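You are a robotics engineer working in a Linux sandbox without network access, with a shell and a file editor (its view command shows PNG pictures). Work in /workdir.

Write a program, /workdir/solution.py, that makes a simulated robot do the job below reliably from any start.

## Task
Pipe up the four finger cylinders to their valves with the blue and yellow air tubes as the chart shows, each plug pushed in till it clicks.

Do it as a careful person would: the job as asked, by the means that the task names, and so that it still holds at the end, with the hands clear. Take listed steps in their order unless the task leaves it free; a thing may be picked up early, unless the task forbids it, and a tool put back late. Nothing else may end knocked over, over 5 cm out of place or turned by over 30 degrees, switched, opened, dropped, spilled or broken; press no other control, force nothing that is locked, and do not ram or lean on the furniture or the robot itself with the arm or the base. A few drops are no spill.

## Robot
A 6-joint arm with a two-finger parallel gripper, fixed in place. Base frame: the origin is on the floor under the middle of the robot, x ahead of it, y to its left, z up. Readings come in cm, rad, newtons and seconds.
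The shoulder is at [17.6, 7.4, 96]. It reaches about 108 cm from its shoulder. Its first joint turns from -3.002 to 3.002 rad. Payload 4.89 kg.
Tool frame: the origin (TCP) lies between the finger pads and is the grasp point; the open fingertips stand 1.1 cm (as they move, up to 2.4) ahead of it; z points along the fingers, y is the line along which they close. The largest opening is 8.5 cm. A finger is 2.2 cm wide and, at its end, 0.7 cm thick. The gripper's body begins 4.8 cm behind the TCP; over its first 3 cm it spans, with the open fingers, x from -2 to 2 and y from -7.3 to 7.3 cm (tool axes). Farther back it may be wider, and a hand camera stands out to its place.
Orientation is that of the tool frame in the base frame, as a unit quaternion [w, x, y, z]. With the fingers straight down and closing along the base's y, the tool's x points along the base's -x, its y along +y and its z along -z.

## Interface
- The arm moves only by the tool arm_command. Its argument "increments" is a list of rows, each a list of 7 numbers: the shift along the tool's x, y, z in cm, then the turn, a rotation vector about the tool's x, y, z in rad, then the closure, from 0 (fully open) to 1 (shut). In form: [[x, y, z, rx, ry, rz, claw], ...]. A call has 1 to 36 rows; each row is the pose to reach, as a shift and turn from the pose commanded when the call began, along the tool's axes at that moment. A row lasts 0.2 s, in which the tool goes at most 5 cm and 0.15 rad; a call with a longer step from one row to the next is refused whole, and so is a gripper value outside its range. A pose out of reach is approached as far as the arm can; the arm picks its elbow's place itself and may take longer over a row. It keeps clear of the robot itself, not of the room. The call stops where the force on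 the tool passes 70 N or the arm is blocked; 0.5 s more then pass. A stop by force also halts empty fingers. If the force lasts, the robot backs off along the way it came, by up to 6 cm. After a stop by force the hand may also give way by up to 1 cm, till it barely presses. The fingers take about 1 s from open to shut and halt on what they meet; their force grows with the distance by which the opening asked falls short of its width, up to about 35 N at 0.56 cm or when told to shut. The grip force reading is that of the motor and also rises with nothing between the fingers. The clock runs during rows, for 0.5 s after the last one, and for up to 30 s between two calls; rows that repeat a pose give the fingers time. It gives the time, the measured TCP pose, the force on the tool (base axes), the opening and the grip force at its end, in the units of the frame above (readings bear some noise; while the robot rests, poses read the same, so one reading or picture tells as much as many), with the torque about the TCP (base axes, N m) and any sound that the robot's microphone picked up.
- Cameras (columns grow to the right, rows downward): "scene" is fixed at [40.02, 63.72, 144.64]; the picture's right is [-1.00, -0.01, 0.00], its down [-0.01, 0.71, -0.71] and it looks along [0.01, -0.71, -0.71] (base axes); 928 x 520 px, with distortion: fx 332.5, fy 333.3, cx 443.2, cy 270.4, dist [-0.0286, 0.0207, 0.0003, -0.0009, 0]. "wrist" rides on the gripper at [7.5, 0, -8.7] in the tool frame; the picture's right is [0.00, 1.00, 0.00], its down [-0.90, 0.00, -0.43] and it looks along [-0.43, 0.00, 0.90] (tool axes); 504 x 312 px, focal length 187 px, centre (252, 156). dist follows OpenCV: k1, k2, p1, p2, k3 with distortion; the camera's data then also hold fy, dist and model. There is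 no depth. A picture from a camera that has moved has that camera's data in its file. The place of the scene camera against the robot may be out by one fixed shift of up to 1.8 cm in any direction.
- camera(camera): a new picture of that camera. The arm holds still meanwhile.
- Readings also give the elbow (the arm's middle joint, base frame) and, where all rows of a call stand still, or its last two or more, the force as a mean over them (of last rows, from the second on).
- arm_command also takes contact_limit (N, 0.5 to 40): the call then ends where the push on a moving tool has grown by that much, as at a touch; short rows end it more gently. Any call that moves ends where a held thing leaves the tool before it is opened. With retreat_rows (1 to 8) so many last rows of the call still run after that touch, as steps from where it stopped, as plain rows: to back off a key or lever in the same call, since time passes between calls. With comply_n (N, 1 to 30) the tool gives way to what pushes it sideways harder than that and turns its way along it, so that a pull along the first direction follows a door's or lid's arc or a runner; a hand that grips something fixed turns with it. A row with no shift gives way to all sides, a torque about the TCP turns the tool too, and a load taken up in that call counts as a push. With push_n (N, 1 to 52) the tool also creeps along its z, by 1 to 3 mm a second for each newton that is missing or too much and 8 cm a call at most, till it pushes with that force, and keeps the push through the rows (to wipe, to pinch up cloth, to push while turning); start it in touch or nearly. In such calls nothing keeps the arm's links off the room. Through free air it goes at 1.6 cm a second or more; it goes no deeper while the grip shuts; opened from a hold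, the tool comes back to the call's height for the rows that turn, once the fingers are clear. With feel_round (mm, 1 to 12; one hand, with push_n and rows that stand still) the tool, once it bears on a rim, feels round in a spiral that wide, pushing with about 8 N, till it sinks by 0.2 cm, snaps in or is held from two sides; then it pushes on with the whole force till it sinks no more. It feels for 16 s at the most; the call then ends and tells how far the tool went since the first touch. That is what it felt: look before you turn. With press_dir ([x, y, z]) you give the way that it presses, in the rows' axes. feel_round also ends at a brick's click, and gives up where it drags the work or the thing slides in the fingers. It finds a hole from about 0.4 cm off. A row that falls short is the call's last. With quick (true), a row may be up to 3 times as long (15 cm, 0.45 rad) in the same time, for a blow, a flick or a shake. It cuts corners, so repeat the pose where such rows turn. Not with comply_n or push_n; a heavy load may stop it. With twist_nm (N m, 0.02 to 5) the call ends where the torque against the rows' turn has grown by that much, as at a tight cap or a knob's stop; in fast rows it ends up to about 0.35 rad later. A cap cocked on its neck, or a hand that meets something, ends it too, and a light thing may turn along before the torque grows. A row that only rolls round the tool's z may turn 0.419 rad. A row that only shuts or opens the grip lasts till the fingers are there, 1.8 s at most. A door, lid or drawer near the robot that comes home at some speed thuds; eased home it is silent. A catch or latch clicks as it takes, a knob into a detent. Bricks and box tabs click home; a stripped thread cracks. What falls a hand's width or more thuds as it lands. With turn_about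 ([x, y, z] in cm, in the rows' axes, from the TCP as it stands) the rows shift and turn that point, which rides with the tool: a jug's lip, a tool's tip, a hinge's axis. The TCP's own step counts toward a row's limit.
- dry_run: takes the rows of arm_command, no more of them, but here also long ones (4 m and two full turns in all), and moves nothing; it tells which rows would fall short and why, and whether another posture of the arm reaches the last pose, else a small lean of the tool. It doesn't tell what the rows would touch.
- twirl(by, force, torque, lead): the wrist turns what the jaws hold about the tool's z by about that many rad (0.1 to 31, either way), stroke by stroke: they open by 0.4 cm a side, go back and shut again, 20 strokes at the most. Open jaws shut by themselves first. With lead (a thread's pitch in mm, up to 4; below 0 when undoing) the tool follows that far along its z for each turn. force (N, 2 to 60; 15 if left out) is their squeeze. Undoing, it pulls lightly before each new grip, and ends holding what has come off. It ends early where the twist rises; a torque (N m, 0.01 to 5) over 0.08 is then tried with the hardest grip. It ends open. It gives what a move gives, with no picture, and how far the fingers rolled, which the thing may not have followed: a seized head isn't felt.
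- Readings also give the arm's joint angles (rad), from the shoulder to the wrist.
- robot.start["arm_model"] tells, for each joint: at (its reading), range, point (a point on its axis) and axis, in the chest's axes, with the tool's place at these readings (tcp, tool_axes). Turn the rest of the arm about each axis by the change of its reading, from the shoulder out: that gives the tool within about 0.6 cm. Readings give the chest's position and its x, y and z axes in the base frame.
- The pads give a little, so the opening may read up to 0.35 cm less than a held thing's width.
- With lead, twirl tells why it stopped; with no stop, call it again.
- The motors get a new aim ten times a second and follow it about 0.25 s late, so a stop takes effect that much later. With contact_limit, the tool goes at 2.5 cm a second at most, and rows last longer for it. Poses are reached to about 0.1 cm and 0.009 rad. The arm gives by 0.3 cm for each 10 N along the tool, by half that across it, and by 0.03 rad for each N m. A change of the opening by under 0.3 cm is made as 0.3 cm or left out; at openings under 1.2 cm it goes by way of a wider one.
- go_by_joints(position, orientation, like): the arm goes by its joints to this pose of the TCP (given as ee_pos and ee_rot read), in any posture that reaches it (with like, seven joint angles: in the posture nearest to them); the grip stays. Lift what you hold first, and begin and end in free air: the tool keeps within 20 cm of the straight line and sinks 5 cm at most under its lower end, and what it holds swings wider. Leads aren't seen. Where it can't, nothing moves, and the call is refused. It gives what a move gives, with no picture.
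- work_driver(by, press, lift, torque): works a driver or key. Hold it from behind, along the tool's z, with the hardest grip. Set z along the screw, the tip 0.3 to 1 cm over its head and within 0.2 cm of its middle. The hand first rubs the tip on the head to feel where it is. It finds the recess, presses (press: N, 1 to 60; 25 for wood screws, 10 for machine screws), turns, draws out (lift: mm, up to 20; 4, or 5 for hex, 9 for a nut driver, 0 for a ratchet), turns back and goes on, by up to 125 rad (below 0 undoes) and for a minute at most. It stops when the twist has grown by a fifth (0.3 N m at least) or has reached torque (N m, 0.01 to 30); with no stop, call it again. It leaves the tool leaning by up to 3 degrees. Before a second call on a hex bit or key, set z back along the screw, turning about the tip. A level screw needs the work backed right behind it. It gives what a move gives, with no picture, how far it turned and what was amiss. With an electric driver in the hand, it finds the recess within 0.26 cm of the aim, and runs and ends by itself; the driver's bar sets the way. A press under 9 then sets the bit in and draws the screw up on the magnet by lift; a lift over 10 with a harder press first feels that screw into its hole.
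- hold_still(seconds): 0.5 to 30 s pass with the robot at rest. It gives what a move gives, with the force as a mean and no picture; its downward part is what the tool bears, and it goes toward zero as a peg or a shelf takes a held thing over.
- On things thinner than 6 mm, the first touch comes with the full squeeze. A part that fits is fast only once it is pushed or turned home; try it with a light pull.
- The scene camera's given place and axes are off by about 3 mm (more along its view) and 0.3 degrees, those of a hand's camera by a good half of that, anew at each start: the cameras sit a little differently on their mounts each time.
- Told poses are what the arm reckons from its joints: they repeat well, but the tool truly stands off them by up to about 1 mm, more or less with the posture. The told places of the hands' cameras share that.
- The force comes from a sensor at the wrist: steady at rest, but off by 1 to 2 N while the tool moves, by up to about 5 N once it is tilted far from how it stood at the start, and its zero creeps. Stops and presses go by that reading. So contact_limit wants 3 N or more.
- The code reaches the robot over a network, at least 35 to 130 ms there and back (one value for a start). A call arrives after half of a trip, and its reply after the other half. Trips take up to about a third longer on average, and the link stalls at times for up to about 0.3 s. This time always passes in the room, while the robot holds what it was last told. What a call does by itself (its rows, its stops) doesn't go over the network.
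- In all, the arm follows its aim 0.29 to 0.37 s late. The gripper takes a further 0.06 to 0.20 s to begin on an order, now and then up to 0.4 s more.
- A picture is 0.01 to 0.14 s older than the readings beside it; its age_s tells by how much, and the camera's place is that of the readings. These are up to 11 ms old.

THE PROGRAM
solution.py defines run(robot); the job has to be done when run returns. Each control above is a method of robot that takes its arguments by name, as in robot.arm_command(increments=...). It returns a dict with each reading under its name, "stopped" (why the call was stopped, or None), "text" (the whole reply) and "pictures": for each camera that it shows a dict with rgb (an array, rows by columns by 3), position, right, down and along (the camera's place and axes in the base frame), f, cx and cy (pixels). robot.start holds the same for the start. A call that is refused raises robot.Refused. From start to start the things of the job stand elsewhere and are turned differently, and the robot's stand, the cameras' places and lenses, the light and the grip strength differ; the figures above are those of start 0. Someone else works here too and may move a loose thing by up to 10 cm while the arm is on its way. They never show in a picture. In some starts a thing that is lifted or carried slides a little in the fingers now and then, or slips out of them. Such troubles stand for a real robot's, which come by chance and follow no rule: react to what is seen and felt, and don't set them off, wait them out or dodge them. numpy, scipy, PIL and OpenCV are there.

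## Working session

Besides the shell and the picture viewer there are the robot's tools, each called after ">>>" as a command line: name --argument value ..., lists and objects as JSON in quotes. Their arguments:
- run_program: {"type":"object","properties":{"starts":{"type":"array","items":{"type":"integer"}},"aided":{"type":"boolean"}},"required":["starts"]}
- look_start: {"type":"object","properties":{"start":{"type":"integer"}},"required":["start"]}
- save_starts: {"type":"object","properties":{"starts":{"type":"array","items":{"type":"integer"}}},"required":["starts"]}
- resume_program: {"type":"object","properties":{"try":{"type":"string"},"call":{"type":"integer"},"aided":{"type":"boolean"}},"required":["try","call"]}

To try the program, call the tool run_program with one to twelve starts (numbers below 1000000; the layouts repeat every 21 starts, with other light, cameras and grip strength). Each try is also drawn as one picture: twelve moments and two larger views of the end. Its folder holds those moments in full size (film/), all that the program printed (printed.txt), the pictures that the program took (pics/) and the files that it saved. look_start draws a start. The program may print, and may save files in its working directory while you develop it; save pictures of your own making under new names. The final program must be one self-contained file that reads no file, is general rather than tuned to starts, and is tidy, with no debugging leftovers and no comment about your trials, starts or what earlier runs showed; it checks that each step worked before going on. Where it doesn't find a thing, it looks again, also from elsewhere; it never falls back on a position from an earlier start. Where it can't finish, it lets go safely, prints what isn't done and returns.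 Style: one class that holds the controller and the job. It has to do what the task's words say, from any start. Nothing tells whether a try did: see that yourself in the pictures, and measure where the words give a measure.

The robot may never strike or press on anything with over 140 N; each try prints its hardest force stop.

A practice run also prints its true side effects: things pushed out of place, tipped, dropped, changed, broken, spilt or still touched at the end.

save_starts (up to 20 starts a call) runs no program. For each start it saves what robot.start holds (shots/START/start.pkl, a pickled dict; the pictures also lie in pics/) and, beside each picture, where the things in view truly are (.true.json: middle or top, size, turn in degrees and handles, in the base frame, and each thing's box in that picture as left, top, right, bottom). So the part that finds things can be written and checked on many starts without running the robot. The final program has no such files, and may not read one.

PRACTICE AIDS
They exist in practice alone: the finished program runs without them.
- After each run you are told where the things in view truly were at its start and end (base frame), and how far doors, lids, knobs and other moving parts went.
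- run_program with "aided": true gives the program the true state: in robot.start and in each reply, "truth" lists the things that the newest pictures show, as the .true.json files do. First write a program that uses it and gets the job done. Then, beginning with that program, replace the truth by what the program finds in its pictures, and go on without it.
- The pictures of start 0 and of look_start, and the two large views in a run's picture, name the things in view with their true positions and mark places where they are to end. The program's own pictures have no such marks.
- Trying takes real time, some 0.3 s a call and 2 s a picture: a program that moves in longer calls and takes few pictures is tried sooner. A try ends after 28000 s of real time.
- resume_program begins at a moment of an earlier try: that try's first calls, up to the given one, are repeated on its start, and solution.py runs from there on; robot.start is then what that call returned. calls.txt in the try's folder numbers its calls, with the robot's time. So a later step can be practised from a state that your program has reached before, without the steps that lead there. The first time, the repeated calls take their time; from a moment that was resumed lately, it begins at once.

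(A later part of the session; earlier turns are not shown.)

```bash
cd /workdir && sed -n 420,900p solution.py
```

```text
                return sample(image, pixels), sample(view.free, pixels)
            grey, free = read(cv2.GaussianBlur(np.log(view.grey + 8.0), (0, 0), blur), spots[::stride])
            grey = (grey - (grey * free).sum(1, keepdims=True) / (free.sum(1, keepdims=True) + 1e-6)) * free
            match = grey @ shades[::stride] / (np.linalg.norm(grey, axis=1) * np.linalg.norm(shades[::stride]) + 1e-6)
            outer, outer_free = read(view.green, rim + outward)
            inner, inner_free = read(view.green, rim - outward)
            return match + 0.5 * (np.clip((outer - inner) / 0.1, -1.0, 1.0) * outer_free * inner_free).mean(1)

        middle = on_level(view, view.centre - (0.0, 30.0), TABLE)
        best, yaws = np.array([middle[0], middle[1], TABLE]), (-0.2, -0.1, 0.0, 0.1, 0.2)
        for span, step, blur, stride in ((30.0, 1.2, 2.0, 7), (1.5, 0.3, 0.7, 1), (0.4, 0.1, 0.5, 1)):
            shifts = np.arange(-span, span + 1e-6, step)
            places = best + np.array([(x, y, 0.0) for x in shifts for y in shifts])
            table = np.array([scores(places, yaw, blur, stride) for yaw in yaws])
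            row, column = np.unravel_index(table.argmax(), table.shape)
            best, yaw = places[column], yaws[row]
            yaws = yaw + (yaws[1] - yaws[0]) * np.linspace(-0.6, 0.6, 7)
        self.set_plate(*best, yaw)
        return table.max()

    def find_mouth(self, view, port, span):
        """The pixel place of a port's dark mouth near where it is expected, or None."""
        circle = np.array([heading(a) for a in np.arange(16) * np.pi / 8])
        if sample(view.free, project(view, port + 1.2 * circle)[0]).min() < 0.99:
            return None
        middle = port
        for reach in (span, span / 6):
            shifts = np.linspace(-reach, reach, 13)
            places = middle + np.array([(x, y, 0.0) for x in shifts for y in shifts])
            hole, ring = (np.log(sample(view.grey, project(view, places[:, None] + radius * circle)[0]) + 10.0)
                          for radius in (0.2, 0.52))
            step = ring - hole
            score = step.mean(1) - 0.7 * step.std(1) - 0.7 * hole.std(1)
            middle = places[score.argmax()]
        return project(view, middle)[0] if score.max() > 0.15 else None

    def calibrate(self, views):
        """Fit the plate's place and the camera's seat to the ports seen; tell their count and misfit."""
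        spread = np.array([0.25, 0.25, 0.25, 0.005, 0.005, 0.005])
        yaw = np.arctan2(self.plate_axes[1, 0], self.plate_axes[0, 0])
        state = np.concatenate([self.plate_origin, [yaw], self.mount_error])

        def misfit(values):
            self.set_plate(*values[:4])
            for view in views:
                self.mount(view, values[4:])
            errors = [project(view, self.from_plate(ports))[0] - pixels for view, ports, pixels in sights]
            return np.concatenate([np.concatenate(errors).ravel() / 0.5, values[4:] / spread,
                                   [(values[2] - TABLE) / 0.1]])

        for span in (0.6, 0.3):
            sights = []
            for view in views:
                found = [(port, self.find_mouth(view, self.from_plate(port), span)) for port in PORTS.values()]
                found = [pair for pair in found if pair[1] is not None]
                if found:
                    sights.append((view, *map(np.array, zip(*found))))
            if not sights:
                return 0, np.inf
            state = least_squares(misfit, state, loss="soft_l1", x_scale="jac").x
            errors = misfit(state)[:-7] * 0.5
        self.mount_error = state[4:]
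        return len(errors) // 2, np.median(np.abs(errors))

    @staticmethod
    def chart_frame(x, y, yaw):
        """The chart's lower left corner and its axes: to the right, up its face, and out of its back."""
        right = heading(yaw - np.pi / 2)
        rising = heading(yaw) * np.cos(CHART_SLOPE) + UP * np.sin(CHART_SLOPE)
        corner = np.array([x, y, TABLE + 0.1]) - right * CHART_SIZE[0] / 2
        return corner, np.array([right, rising, np.cross(rising, right)])

    def find_chart(self, view):
        """Find the chart by its blue dots and its lower edge; tell how well it fits."""
        marks = np.vstack([CHART_VALVES, CHART_CYLINDERS, [(29.5, 10.4)]])
        edge = np.column_stack([np.linspace(1.5, CHART_SIZE[0] - 1.5, 14), np.zeros(14)])
        beside = np.vstack([marks + (1.6, 0.0), marks - (1.6, 0.0)])
        best, yaws = self.from_plate([27.0, 0.0, 0.0])[:2], np.arange(-0.36, 0.37, 0.04)
        for span, step, blur in (((11.0, 24.0), 0.7, 1.2), ((0.9, 0.9), 0.15, 0.6)):
            blue = cv2.GaussianBlur(view.colour["blue"] * view.free, (0, 0), blur)
            shifts = np.array(list(product(*(np.arange(-s, s + 1e-6, step) for s in span))))
            table = []
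            for yaw in yaws:
                corner, axes = self.chart_frame(*best, yaw)
                corners = corner + np.column_stack([shifts, np.zeros(len(shifts))])

                def read(image, spots):
                    return sample(image, project(view, corners[:, None] + spots @ axes[:2])[0])
                below, above = (read(view.green, edge + (0.0, up)) for up in (-1.0, 1.0))
                border = np.clip((below - above) / 0.1, -1.0, 1.0)
                table.append(read(blue, marks).mean(1) - read(blue, beside).mean(1) + 0.3 * border.mean(1))
            row, column = np.unravel_index(np.argmax(table), np.shape(table))
            best, yaw = best + shifts[column], yaws[row]
            yaws = yaw + np.linspace(-0.04, 0.04, 9)
        self.chart_corner, self.chart_axes = self.chart_frame(*best, yaw)
        return np.max(table)

    def read_chart(self, view):
        """Which cylinder each valve's line leads to, and by how much that reading beats the next."""
        steps = np.linspace(0.12, 0.88, 30)[:, None]
        blue = cv2.dilate(view.colour["blue"], np.ones((1, 2), np.uint8))
        ink = np.zeros((4, 4))
        for i, j in product(range(4), range(4)):
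            line = CHART_VALVES[i] + steps * (CHART_CYLINDERS[j] - CHART_VALVES[i])
            ink[i, j] = sample(blue, project(view, self.chart_corner + line @ self.chart_axes[:2])[0]).mean()
        ranked = sorted(permutations(range(4)), key=lambda order: -ink[range(4), order].sum())
        totals = [ink[range(4), order].sum() for order in ranked[:2]]
        return {"1234"[i]: "ABCD"[j] for i, j in enumerate(ranked[0])}, (totals[0] - totals[1]) / (totals[0] + 1e-6)

    # ------------------------------------------------------------------ plugs and tubes

    def situate(self, view):
        """Add how far each pixel's ray runs free, and how each pixel votes for a tube or a barrel."""
        pixels = np.stack(np.indices(view.free.shape)[::-1], -1)
        directions = rays(view, pixels)
        start, local = self.to_plate(view.position), directions @ self.plate_axes + 1e-9
        normal = self.chart_axes[2]
        run = (self.chart_corner - view.position) @ normal / (directions @ normal + 1e-9)
        spots = (view.position + run[..., None] * directions - self.chart_corner) @ self.chart_axes[:2].T
        on_chart = (run > 0.0) & (spots > 0.0).all(axis=-1) & (spots < CHART_SIZE).all(axis=-1)
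        view.range = np.where(on_chart, run, 500.0).astype(np.float32)
        lookalike = on_chart & (spots[..., 0] < CHART_DRAWING)
        for low, high, middle, half, top, shade in self.blocks():
            bounds = np.array([(low, middle - half, 0.0), (high, middle + half, top)])
            corners = np.clip(project(view, self.from_plate(list(product(*bounds.T))))[0], 0, 2000).astype(int)
            box = tuple(slice(corners[:, k].min(), corners[:, k].max() + 2) for k in (1, 0))
            runs = (bounds - start)[:, None, None] / local[box]
            enters, leaves = runs.min(axis=0).max(axis=-1), runs.max(axis=0).min(axis=-1)
            hit = (0.0 < enters) & (enters < np.minimum(leaves, view.range[box]))
            view.range[box][hit], lookalike[box][hit] = enters[hit], shade is None
        view.range = cv2.erode(view.range * view.free, np.ones((2, 2), np.uint8))
        broad = cv2.morphologyEx(view.warm, cv2.MORPH_OPEN, cv2.getStructuringElement(cv2.MORPH_ELLIPSE, (21, 21)))
        doubtful = {"blue": lookalike, "yellow": lookalike | (cv2.dilate(broad, np.ones((9, 9), np.uint8)) > 0.3)}
        smooth = cv2.GaussianBlur(view.rgb, (0, 0), 0.7) + 0.25 * np.median(view.grey) + 5.0
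        red, green, blue = smooth.transpose(2, 0, 1)
        tint = np.log((0.7 * red + 0.3 * green) / blue).astype(np.float32)
        thin = {"blue": self.thin_lines(-tint), "yellow": self.thin_lines(tint)}
        view.votes, view.sure = {}, {}
        for name, other in permutations(thin):
            view.sure[name] = np.where(doubtful[name], 0.0, view.colour[name]).astype(np.float32) * view.free
            view.votes[name] = thin[name] * ~doubtful[name] - 1.5 * (1.0 - thin[name]) * (1.0 - thin[other])
        view.votes["yellow"] *= 1.0 - broad
        return view

    @staticmethod
    def thin_lines(image):
        """The crests of the thin lines that stand out from what is round them, from 0 to 1."""
        ground = cv2.medianBlur((255 * ramp(image, -1.25, 1.25)).astype(np.uint8), 25) / 102.0 - 1.25
        opened = cv2.morphologyEx(image, cv2.MORPH_OPEN, cv2.getStructuringElement(cv2.MORPH_ELLIPSE, (13, 13)))
        height = np.maximum(image - np.maximum(opened, ground - 0.05), 0.0).astype(np.float32)
        return ramp(height, 0.06, 0.2) * ramp(height / (cv2.dilate(height, np.ones((5, 5))) + 1e-3), 0.3, 0.85)

    @staticmethod
    def sees(view, points, sunk=0.4):
        """The pixel places of points, and whether they lie no deeper than this behind anything fixed."""
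        pixels = project(view, points)[0]
        return pixels, sample(view.range, pixels) > np.linalg.norm(points - view.position, axis=-1) - sunk

    @staticmethod
    def barrel_spots(view, colour):
        """Pixel places where a colour is as broad as a plug's barrel."""
        pixels = np.stack(np.indices(view.free.shape)[::-1], -1)[::4, ::4]
        depth = project(view, on_level(view, pixels, TABLE + 2.0))[1]
        radius = cv2.resize(np.clip(0.62 * view.focal / depth, 1.5, 9.0), view.free.shape[::-1])
        sizes = np.array([1.5, 2.2, 3.2, 4.5, 6.3, 9.0])
        response = np.zeros(view.free.shape)
        for k, size in enumerate(sizes):
            grid = np.arange(-10, 11)
            disc = ramp(size - np.hypot(*np.meshgrid(grid, grid)), -0.5, 0.5)
            weight = np.interp(radius, sizes, np.arange(len(sizes)) == k)
            response += weight * cv2.filter2D(view.sure[colour], -1, disc / disc.sum())
        response = cv2.GaussianBlur(response, (0, 0), 1.2)
        peaks = (response == ndimage.maximum_filter(response, 5)) & (response > 0.5)
        return np.argwhere(peaks)[:, ::-1]

    def barrel_support(self, views, colour, points, sunk=0.4):
        """How well barrel-sized discs round these points are filled with a colour in the views that see them."""
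        ring = np.array([radius * heading(a) for radius in (0.2, 0.5) for a in np.arange(8) * np.pi / 4])
        filled, counted = [], []
        for view in views:
            pixels, visible = self.sees(view, points[:, None] + ring @ view.axes, sunk)
            filled.append(sample(view.colour[colour], pixels).mean(axis=1))
            counted.append(visible.all(axis=1) & (np.linalg.norm(points - view.position, axis=1) < SIGHT))
        filled, counted = np.array(filled), np.array(counted)
        return (filled * counted).sum(axis=0) / (counted.sum(axis=0) + 0.4)

    def plug_patch(self, views, middle, axis, others):
        """The rays that pass close by a plug but miss the others, from its middle, with the colours that they show."""
        parts = []
        for index, view in enumerate(views):
            visible = self.sees(view, middle[None] - 0.7 * axis)[1]
            distance = np.linalg.norm(middle - view.position)
            if visible[0] and distance < SIGHT:
                spine = project(view, middle + np.outer((-3.6, 2.0), axis))[0]
                near = cv2.line(np.zeros(view.free.shape, np.uint8), *np.clip(spine, -999, 999).astype(int), 1,
                                int(3.0 * view.focal / project(view, middle)[1].clip(6.0)))
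                rows, columns = np.nonzero(near & (view.range > distance - 1.5))
                if len(rows) > 2500:
                    rows, columns = (values[(rows + columns) % 2 == 0] for values in (rows, columns))
                directions = rays(view, np.column_stack([columns, rows]))
                feet = view.position - middle - (directions @ (view.position - middle))[:, None] * directions
                parts.append(dict(directions=directions, feet=feet, moments=np.cross(feet, directions),
                                  blur=np.full(len(rows), 1.1 * project(view, middle)[1] / view.focal),
                                  blue=view.colour["blue"][rows, columns], warm=view.colour["yellow"][rows, columns],
                                  view=np.full(len(rows), index)))
        if not parts:
            return None
        patch = SimpleNamespace(**{key: np.concatenate([part[key] for part in parts]) for key in parts[0]})
        near = sum(plug_cover(patch, np.zeros((1, 3)), axis[None], 0.45))[0] > 0.08
        for other in others:
            if np.linalg.norm(other.middle - middle) < 7.0:
                near &= sum(plug_cover(patch, other.middle[None] - middle, other.axis[None], patch.blur))[0] < 0.15
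        return SimpleNamespace(**{key: values[near].astype(np.float32) for key, values in vars(patch).items()})

    @staticmethod
    def plug_misfit(patch, colour, shifts, axes):
        """What a plug at each of these poses leaves unexplained in a patch, and how much of it it covers."""
        plastic, brass = plug_cover(patch, shifts.astype(np.float32), axes.astype(np.float32), patch.blur)
        if colour == "blue":
            warmth = patch.warm - 0.8 * brass
            errors = (patch.blue - plastic) * (1.0 - 0.5 * patch.warm), 0.7 * warmth - 0.35 * np.maximum(warmth, 0.0)
            return np.stack(errors, 1), plastic + brass
        return ((patch.warm - plastic - 0.8 * brass) * (1.0 - 0.5 * patch.blue))[:, None], plastic + brass

    def fit_plug(self, views, colour, middle, axis, others=(), steadiness=(0.1, 0.1)):
        """Refine a plug's pose against the views; steadiness holds its place and its direction."""
        steps = np.vstack([np.zeros(5), 0.01 * np.eye(5)])
        for _ in range(2):
            patch = self.plug_patch(views, middle, axis, others)
            if patch is None or len(patch.view) < 20:
                return None
            sideways = frame(axis, np.roll(axis, 1) + (0.3, -0.5, 0.1))[:, :2].T

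            def misfit(values):
                errors = self.plug_misfit(patch, colour, values[:, :3], unit(axis + values[:, 3:] @ sideways))[0]
< truncated lines 236-245 >
...our, values[None, :3], axis[None])
        left, whole = (np.bincount(patch.view.astype(int), squares, len(views))
                       for squares in ((errors[0] ** 2).sum(axis=0), cover[0] ** 2))
        fits = 1.0 - (left + 1.0) / (whole + 1.0)
        return SimpleNamespace(colour=colour, port=None, middle=middle, axis=axis, seen=np.count_nonzero(whole > 8.0),
                               fit=fits @ (whole > 8.0) / max(np.count_nonzero(whole > 8.0), 1), last_fit=fits[-1])

    def guess_axes(self, views, colour, barrel):
        """Likely directions of a plug with its barrel here: colour on the parts, none beside them."""
        axes = directions_around(300)
        score = np.zeros(len(axes))
        for view in views:
            aside = unit(np.cross(axes, barrel - view.position))

            def read(name, along, across):
                return sample(view.sure[name], project(view, barrel + along * axes + across * aside)[0])
            if self.sees(view, barrel[None])[1][0]:
                for along in (-0.6, 0.0, 0.6):
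                    score += sum(read(colour, along, s * 0.45) - read(colour, along, s * 1.0) for s in (-1, 1)) / 3
                for along in (-1.6, -2.3, -3.0):
                    score += read(colour, along, 0.0) - sum(read(colour, along, s) for s in (-0.6, 0.6)) / 2
                score += read("yellow", 1.3, 0.0) + read("yellow", 2.1, 0.0)
                score -= read(colour, 3.6, 0.0) + read(colour, 4.2, 0.0)
        first = axes[score.argmax()]
        return [first, axes[np.where(axes @ first < 0.5, score, -np.inf).argmax()]]

    def tail_cost(self, views, plug):
        """How badly the views bear out that a tube leaves a plug's back: about 1 if they do, 11 if they show none."""
        last = self.trace(views, plug, 5.6)[-1]
        return (last.costs + 2.0 * np.maximum(last.directions @ plug.axis + 0.2, 0.0)).min()

    def plug_at(self, views, colour, barrel, axes, others):
        """The best plug that the views show with its barrel near here, starting from these directions, or None."""
        def sound(plug):
            if plug is None or plug.seen < 2 or plug.fit < 0.5 or not self.may_hold_plug(plug.middle[None])[0]:
                return False
            place = plug.middle - 0.85 * plug.axis
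            plug.support, plug.tail = self.barrel_support(views, colour, place[None])[0], self.tail_cost(views, plug)
            return plug.support > 0.5 and not any(self.overlap(other, place) for other in others)

        plugs = list(filter(sound, (self.fit_plug(views, colour, barrel + 0.85 * axis, axis, others) for axis in axes)))
        if plugs and all(plug.tail > 4.0 for plug in plugs):
            turned_round = plugs[0].middle - 1.4 * plugs[0].axis, -plugs[0].axis
            plugs += filter(sound, [self.fit_plug(views, colour, *turned_round, others)])
        return max((plug for plug in plugs if plug.tail < 9.5), default=None,
                   key=lambda plug: plug.fit + 0.5 * plug.support - 0.03 * plug.tail)

    def barrel_places(self, views, colour):
        """Points where two views agree on a barrel and the others don't object, with how well they all agree."""
        sights = [(view.position, rays(view, self.barrel_spots(view, colour))) for view in views]
        places = [np.zeros((0, 3))]
        for (one, first), (two, second) in combinations(sights, 2):
            normals = np.cross(first[:, None], second)
            sines = np.linalg.norm(normals, axis=-1)
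            i, j = np.nonzero((sines > 0.1) & (np.abs(normals @ (two - one)) < 0.7 * sines))
            runs = (np.cross(two - one, second[j]) * normals[i, j]).sum(axis=1) / sines[i, j] ** 2
            places.append(one + runs[:, None] * first[i])
        places = np.vstack(places)
        places = places[self.may_hold_plug(places)]
        return [(support, colour, place) for support, place in zip(self.barrel_support(views, colour, places), places)
                if support > 0.55]

    def find_plugs(self, views):
        """The loose plugs that two views or more show."""
        plugs, tried = [], []
        places = self.barrel_places(views, "blue") + self.barrel_places(views, "yellow")
        for _, colour, barrel in sorted(places, key=lambda place: -place[0]):
            fresh = all(np.linalg.norm(barrel - place) > 0.7 for place in tried)
            if fresh and not any(self.overlap(plug, barrel) for plug in plugs):
                tried.append(barrel)
                axes = self.guess_axes(views, colour, barrel)
                plugs += filter(None, [self.plug_at(views, colour, barrel, axes, plugs)])
        for k, plug in enumerate(plugs):
            others = plugs[:k] + plugs[k + 1:]
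            if any(np.linalg.norm(other.middle - plug.middle) < 4.0 for other in others):
                barrel = plug.middle - 0.85 * plug.axis
                plugs[k] = self.plug_at(views, plug.colour, barrel, (plug.axis, -plug.axis), others) or plug
        return plugs

    def rest_on_table(self, plug, tolerance):
        """Set a plug that is about on the table exactly on it, and level where it is about level."""
        flat = np.hypot(*plug.axis[:2])
        rims = (STEM[1], STEM[2]), (NUT[1], BARREL[2]), (BARREL[0], BARREL[2])
        lowest = min(plug.middle[2] + along * plug.axis[2] - radius * flat for along, radius in rims)
        if abs(lowest - TABLE + 0.1) < 0.35 and self.table_distance(plug.middle[None] - UP * 3.0)[0] < 0.0:
            if abs(plug.axis[2]) < tolerance:
                plug.middle[2], plug.axis = TABLE + PLUG_WIDTH / 2, level(plug.axis)
            else:
                plug.middle[2] += max(TABLE - lowest, 0.0)

    @staticmethod
    def overlap(plug, point):
        """Whether a plug takes up this point."""
        along = np.clip((point - plug.middle) @ plug.axis, -1.7, 1.5)
        return np.linalg.norm(point - plug.middle - along * plug.axis) < 1.0

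    def may_hold_plug(self, points):
        """Whether a loose plug's middle can be at these points: in free air, off the chart and the filled ports."""
        over_ports = np.reshape([PORTS[port] + up * UP for port in self.filled for up in (2.0, 3.2, 4.4)], (-1, 3))
        return ((self.block_distance(points) > 0.25) & (self.chart_distance(points) > 0.5)
                & (self.table_distance(points) > 0.2) & (np.abs(points[:, 2] - TABLE - 7.0) < 14.0)
                & (cdist(self.to_plate(points), over_ports).min(axis=1, initial=np.inf) > 1.3))

    def tube_evidence(self, views, colour, points):
        """How well the views agree that a tube passes these points, from -1 through 0 for unseen to 1."""
        votes = np.zeros(len(points))
        for view in views:
            pixels, visible = self.sees(view, points)
            votes += visible * sample(view.votes[colour], pixels)
        return np.tanh(votes / 2.5)

    def trace(self, views, plug, length=TUBE_LENGTH):
        """Follow the tube from a plug's back for a length; give the likeliest ways there are at each step."""
        rings = (0.0, 1), (0.13, 6), (0.3, 8), (0.55, 10), (0.85, 10)
        fan = np.array([bend * heading(2 * np.pi * (k + bend) / n)[:2] for bend, n in rings for k in range(n)])
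        steps = [SimpleNamespace(points=(plug.middle - TIP * plug.axis)[None], directions=-plug.axis[None],
                                 costs=np.zeros(1), parents=[0], evidence=np.ones(1))]
        for _ in range(round(length / TUBE_STEP)):
            last = steps[-1]
            one = unit(np.cross(last.directions, self.random.normal(size=3)))
            sideways = np.stack([one, np.cross(last.directions, one)], 1)
            turned = unit(last.directions[:, None] + fan @ sideways).reshape(-1, 3)
            parents = np.repeat(np.arange(len(one)), len(fan))
            ahead = last.points[parents] + TUBE_STEP * turned
            evidence = self.tube_evidence(views, plug.colour, ahead) if len(steps) > 1 else (turned @ -plug.axis) ** 9
            costs = last.costs[parents] + 1.0 - evidence + np.tile(0.9 * (fan ** 2).sum(axis=1), len(one))
            costs += 3.0 * np.maximum(0.05 - self.table_distance(ahead), 0.0)
            order, kept = np.argsort(costs), []
            for size, spread in ((0.3, 0.5), (0.9, 1.2)):
                cells = np.round(np.column_stack([ahead[order] / size, turned[order] / spread])).astype(int)
                firsts = np.sort(np.unique(cells @ 37 ** np.arange(6), return_index=True)[1])
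                kept = np.union1d(kept, order[firsts[:50]])
            kept = kept.astype(int)
            inside = -np.minimum(self.block_distance(ahead[kept]), self.chart_distance(ahead[kept]))
            steps.append(SimpleNamespace(points=ahead[kept], directions=turned[kept], parents=parents[kept],
                                         costs=costs[kept] + 3.0 * np.maximum(inside, 0.0), evidence=evidence[kept]))
        return steps

    @staticmethod
    def retrace(steps, index):
        """The points of the way that ends at this one of the last step, each with its evidence."""
        path = []
        for step in reversed(steps):
            path.append((*step.points[index], step.evidence[index]))
            index = step.parents[index]
        return np.array(path[::-1])

    def join(self, one, two):
        """The best tube of full length that two traces make where they meet: its cost and its points."""
        best = (np.inf,)
        for short in (0, 2, 4, 6, 8, 10, 12, 14):
            for k in range(1, len(one) - short - 1, 2):
                first, second = one[k], two[-1 - k - short]
                costs = (first.costs[:, None] + second.costs + 2.5 * cdist(first.points, second.points)
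                         + 5.0 * (1.0 + first.directions @ second.directions.T) + 1.5 * short)
                best = min(best, (costs.min(), k, len(two) - k - short, *np.unravel_index(costs.argmin(), costs.shape)))
        cost, k, rest, i, j = best
        path = np.vstack([self.retrace(one[:k + 1], i), self.retrace(two[:rest], j)[-2::-1]])[:, :3]
        doubled = np.triu(cdist(path, path) < 0.55, 3).any(axis=1).sum()
        return cost + 2.0 * max(doubled - 2, 0), path

    # ------------------------------------------------------------------ distances

    def blocks(self):
        """The plate's parts and the plugs that are in."""
        return BLOCKS + [(x - 0.7, x + 0.7, y, 0.7, z + 2.75, None) for x, y, z in map(PORTS.get, self.filled)]

    def block_distance(self, points):
        """Distance to the plate's parts and the plugs that are in; below zero inside them."""
        low, high, middle, half, top = np.array([block[:5] for block in self.blocks()]).T
        x, y, z = (c[:, None] for c in self.to_plate(points).T)
        gaps = np.maximum(low - x, x - high), np.abs(y - middle) - half, z - top
        outside = np.sqrt(sum(np.maximum(gap, 0.0) ** 2 for gap in gaps))
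        return (outside + np.minimum(np.maximum(np.maximum(gaps[0], gaps[1]), gaps[2]), 0.0)).min(axis=1)

    def hidden_by_plate(self, camera, point):
        line = point + np.arange(1.0, 14.0, 0.4)[:, None] * unit(camera - point)
        return self.block_distance(line).min() < 0.0

    def chart_distance(self, points):
        """Distance to the chart and the stand behind it."""
        across, rising, behind = ((points - self.chart_corner) @ self.chart_axes.T).T
        gaps = np.stack([np.abs(across - CHART_SIZE[0] / 2) - CHART_SIZE[0] / 2, rising - CHART_SIZE[1], -behind])
        return np.linalg.norm(np.maximum(gaps, 0.0), axis=0) + np.minimum(gaps.max(axis=0), 0.0)

    def table_distance(self, points):
        """Distance to the table and to the walls round it."""
        x, y, z = self.to_plate(points).T
        front = np.maximum(TABLE_FRONT - x, 0.0)
        table = np.where(front > 0.0, np.hypot(front, np.maximum(z, 0.0)), z)
        return np.minimum(table, np.minimum(TABLE_BACK - x, TABLE_SIDE - np.abs(y)))

    def clearance(self, position, axes, opening, held=None):
        """How far hand and arm stay from all that is fixed; below zero where the pose can't be taken."""
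        arm = posture(position, axes)
        if arm is None:
            return -np.inf
        balls = hand_balls(opening)
        points = position + balls[:, :3] @ axes.T
        radii = balls[:, 3] + 0.5 * ramp(-balls[:, 2], 0.0, 6.0)
        links = np.vstack([np.linspace(arm.wrist, arm.knuckle, 3),
                           np.linspace(arm.knuckle - 12.7 * arm.across, arm.elbow, 8), arm.knuckle - 6.0 * arm.across])
        points, radii = np.vstack([points, links]), np.append(radii, np.full(len(links), 7.5))
        if held is not None and held.width == PLUG_WIDTH:
            plug = position + (held.middle + np.array([[-1.2], [0.0], [1.6]]) * held.axis) @ axes.T
            points, radii = np.vstack([points, plug]), np.append(radii, (0.5, 0.5, 0.25))
        gaps = np.minimum(self.table_distance(points), self.chart_distance(points) - 2.0) - radii
        low = points[:, 2] - radii < TABLE + 13.0
        return min(gaps.min(), (self.block_distance(points[low]) - radii[low]).min(initial=np.inf))

    def clutter(self, without=None):
        """Points along the tubes and loose plugs, with their radii, but for a stretch that is to be gripped."""
        tubes = np.vstack([np.zeros((0, 3)), *self.strays.values(), *(plug.tube for plug in self.plugs)])
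        parts = [np.column_stack([plug.middle + np.array([[-1.3], [-0.7], [0.0], [0.8], [1.6]]) * plug.axis,
                                  (0.7, 0.7, 0.7, 0.3, 0.3)]) for plug in self.plugs if plug.port is None]
        points = np.vstack([np.column_stack([tubes, np.full(len(tubes), 0.2)]), *parts])
        return points if without is None else points[cdist(points[:, :3], without).min(axis=1) > 0.75]

    def among_arches(self, position, axes, opening):
        """Whether the hand reaches into the room over the plate that the tubes' arches may take."""
        balls = hand_balls(opening)
        gaps = np.abs(self.to_plate(position + balls[:, :3] @ axes.T) - (-2.0, 0.0, 0.0)) - (18.0, 20.0, ARCH_HEIGHT)
        return bool(self.filled) and bool((gaps.max(axis=1) < balls[:, 3]).any())

    @staticmethod
    def brush(position, axes, balls, clutter):
        """How deep, in sum, tubes and loose plugs would reach into the hand."""
        local = (clutter[:, :3] - position) @ axes
        near = (np.abs(local - (2.0, 0.0, -13.0)) < (10.0, 9.0, 19.0)).all(axis=1)
        gaps = (cdist(local[near], balls[:, :3]) - balls[:, 3]).min(axis=1) - clutter[near, 3]
        return float((np.maximum(0.3 - gaps, 0.0) * (clutter[near, 3] / 0.2) ** 1.5).sum())

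    # ------------------------------------------------------------------ plans

    def sketch_ways(self, position, axes):
        """Ways to a pose, as corner poses: straight, or up, across and down, rolling either way round."""
        tilt = unit(np.cross(self.axes[:, 2], axes[:, 2])) * angle_between(self.axes[:, 2], axes[:, 2])
```

```bash
cd /workdir && cat > tmp/endm.py <<'EOF'
import sys, glob, cv2, numpy as np
run = sys.argv[1]
for s in sys.argv[2:]:
    fs = sorted(glob.glob(f'runs/{run}_start{s}/pics/*_wrist.png'), key=lambda f: int(f.split('/')[-1].split('_')[0]))[-6:]
    ims = []
    for f in fs:
        im = cv2.imread(f)
        im = im[0:250, 92:412]
        g = 110.0 / max(np.median(im), 1)
        im = np.clip(im * min(g, 2.5), 0, 255).astype(np.uint8)
        ims.append(cv2.resize(im, None, fx=2.0, fy=2.0, interpolation=cv2.INTER_CUBIC))
    cv2.imwrite(f'tmp/end_{run}_{s}.png', np.vstack([np.hstack(ims[:3]), np.hstack(ims[3:])]))
EOF
python3 tmp/endm.py 024 420 421 422 423 424 425 426 427 428 429 430 431
```

```text
(no output)
```

View /workdir/tmp/end_024_420.png

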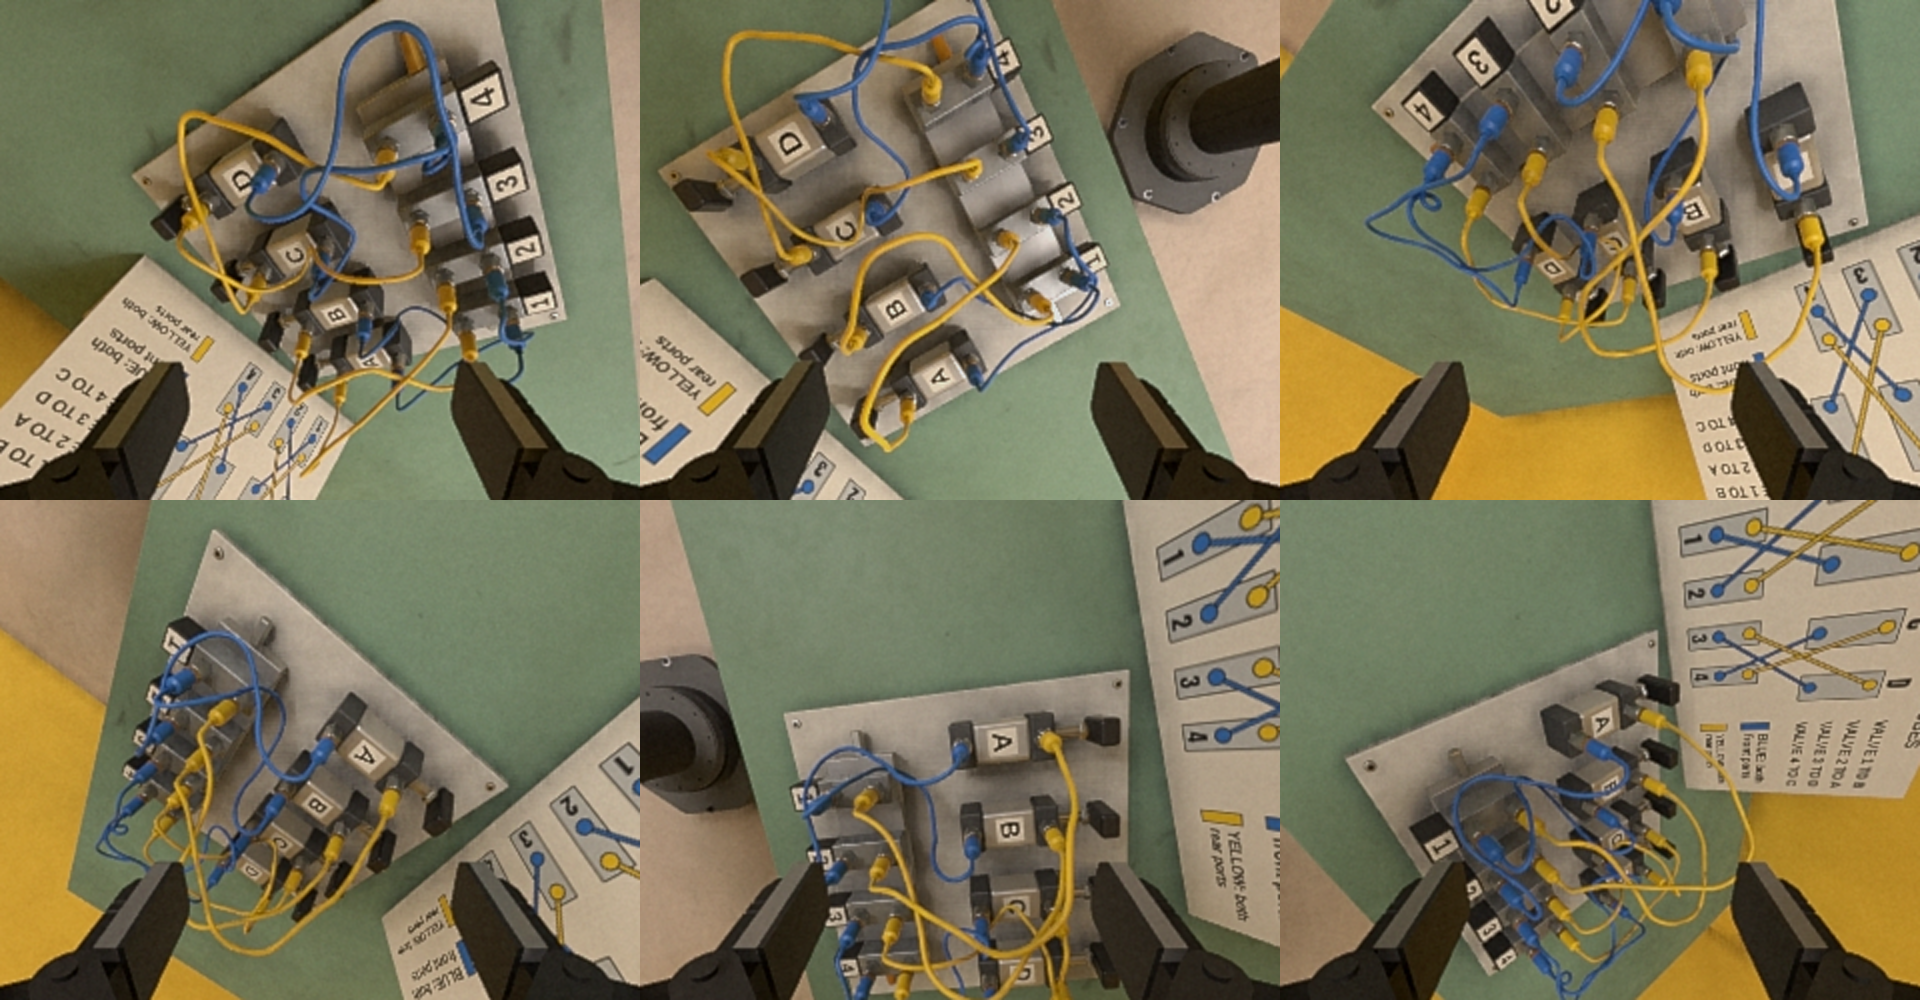

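View /workdir/runs/024_start420/film.png

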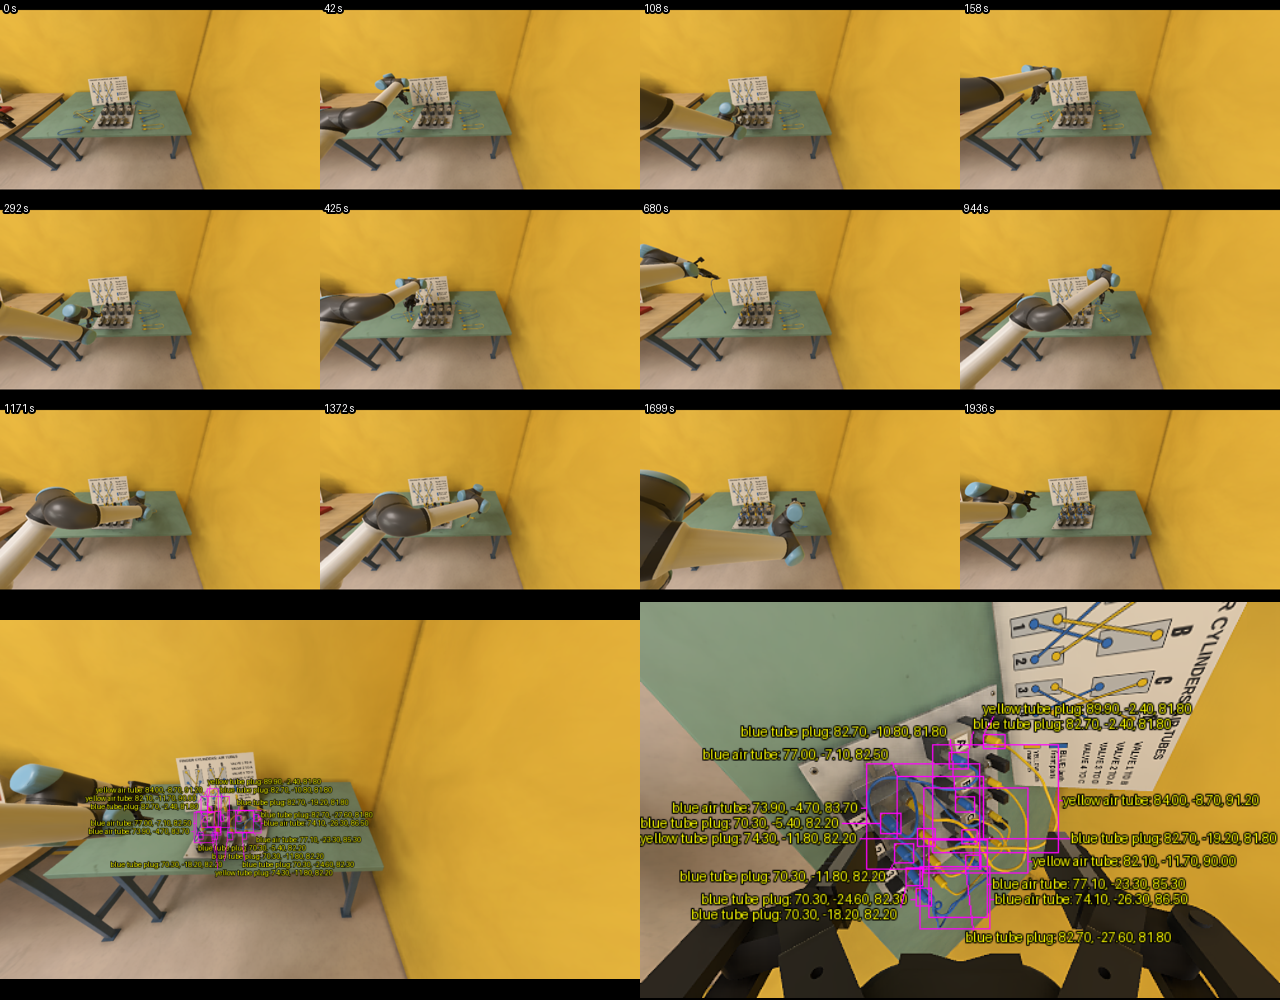

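```bash
cd /workdir && cat > tmp/endm2.py <<'EOF'
import sys, glob, cv2, numpy as np
run = sys.argv[1]
starts = sys.argv[2:]
for g in range(0, len(starts), 3):
    rows = []
    for s in starts[g:g+3]:
        fs = sorted(glob.glob(f'runs/{run}_start{s}/pics/*_wrist.png'), key=lambda f: int(f.split('/')[-1].split('_')[0]))[-6:]
        ims = []
        for f in (fs[0], fs[1], fs[4]):
            im = cv2.imread(f)
            im = im[0:260, 102:402]
            gn = 110.0 / max(np.median(im), 1)
            im = np.clip(im * min(gn, 2.5), 0, 255).astype(np.uint8)
            im = cv2.resize(im, None, fx=1.9, fy=1.9, interpolation=cv2.INTER_CUBIC)
            cv2.putText(im, s, (5, 25), 0, 0.9, (0, 0, 255), 2)
            ims.append(im)
        rows.append(np.hstack(ims))
    cv2.imwrite(f'tmp/endg_{run}_{g//3}.png', np.vstack(rows))
EOF
python3 tmp/endm2.py 024 421 422 423 424 425 426 427 428 429 430 431
```

```text
(no output)
```

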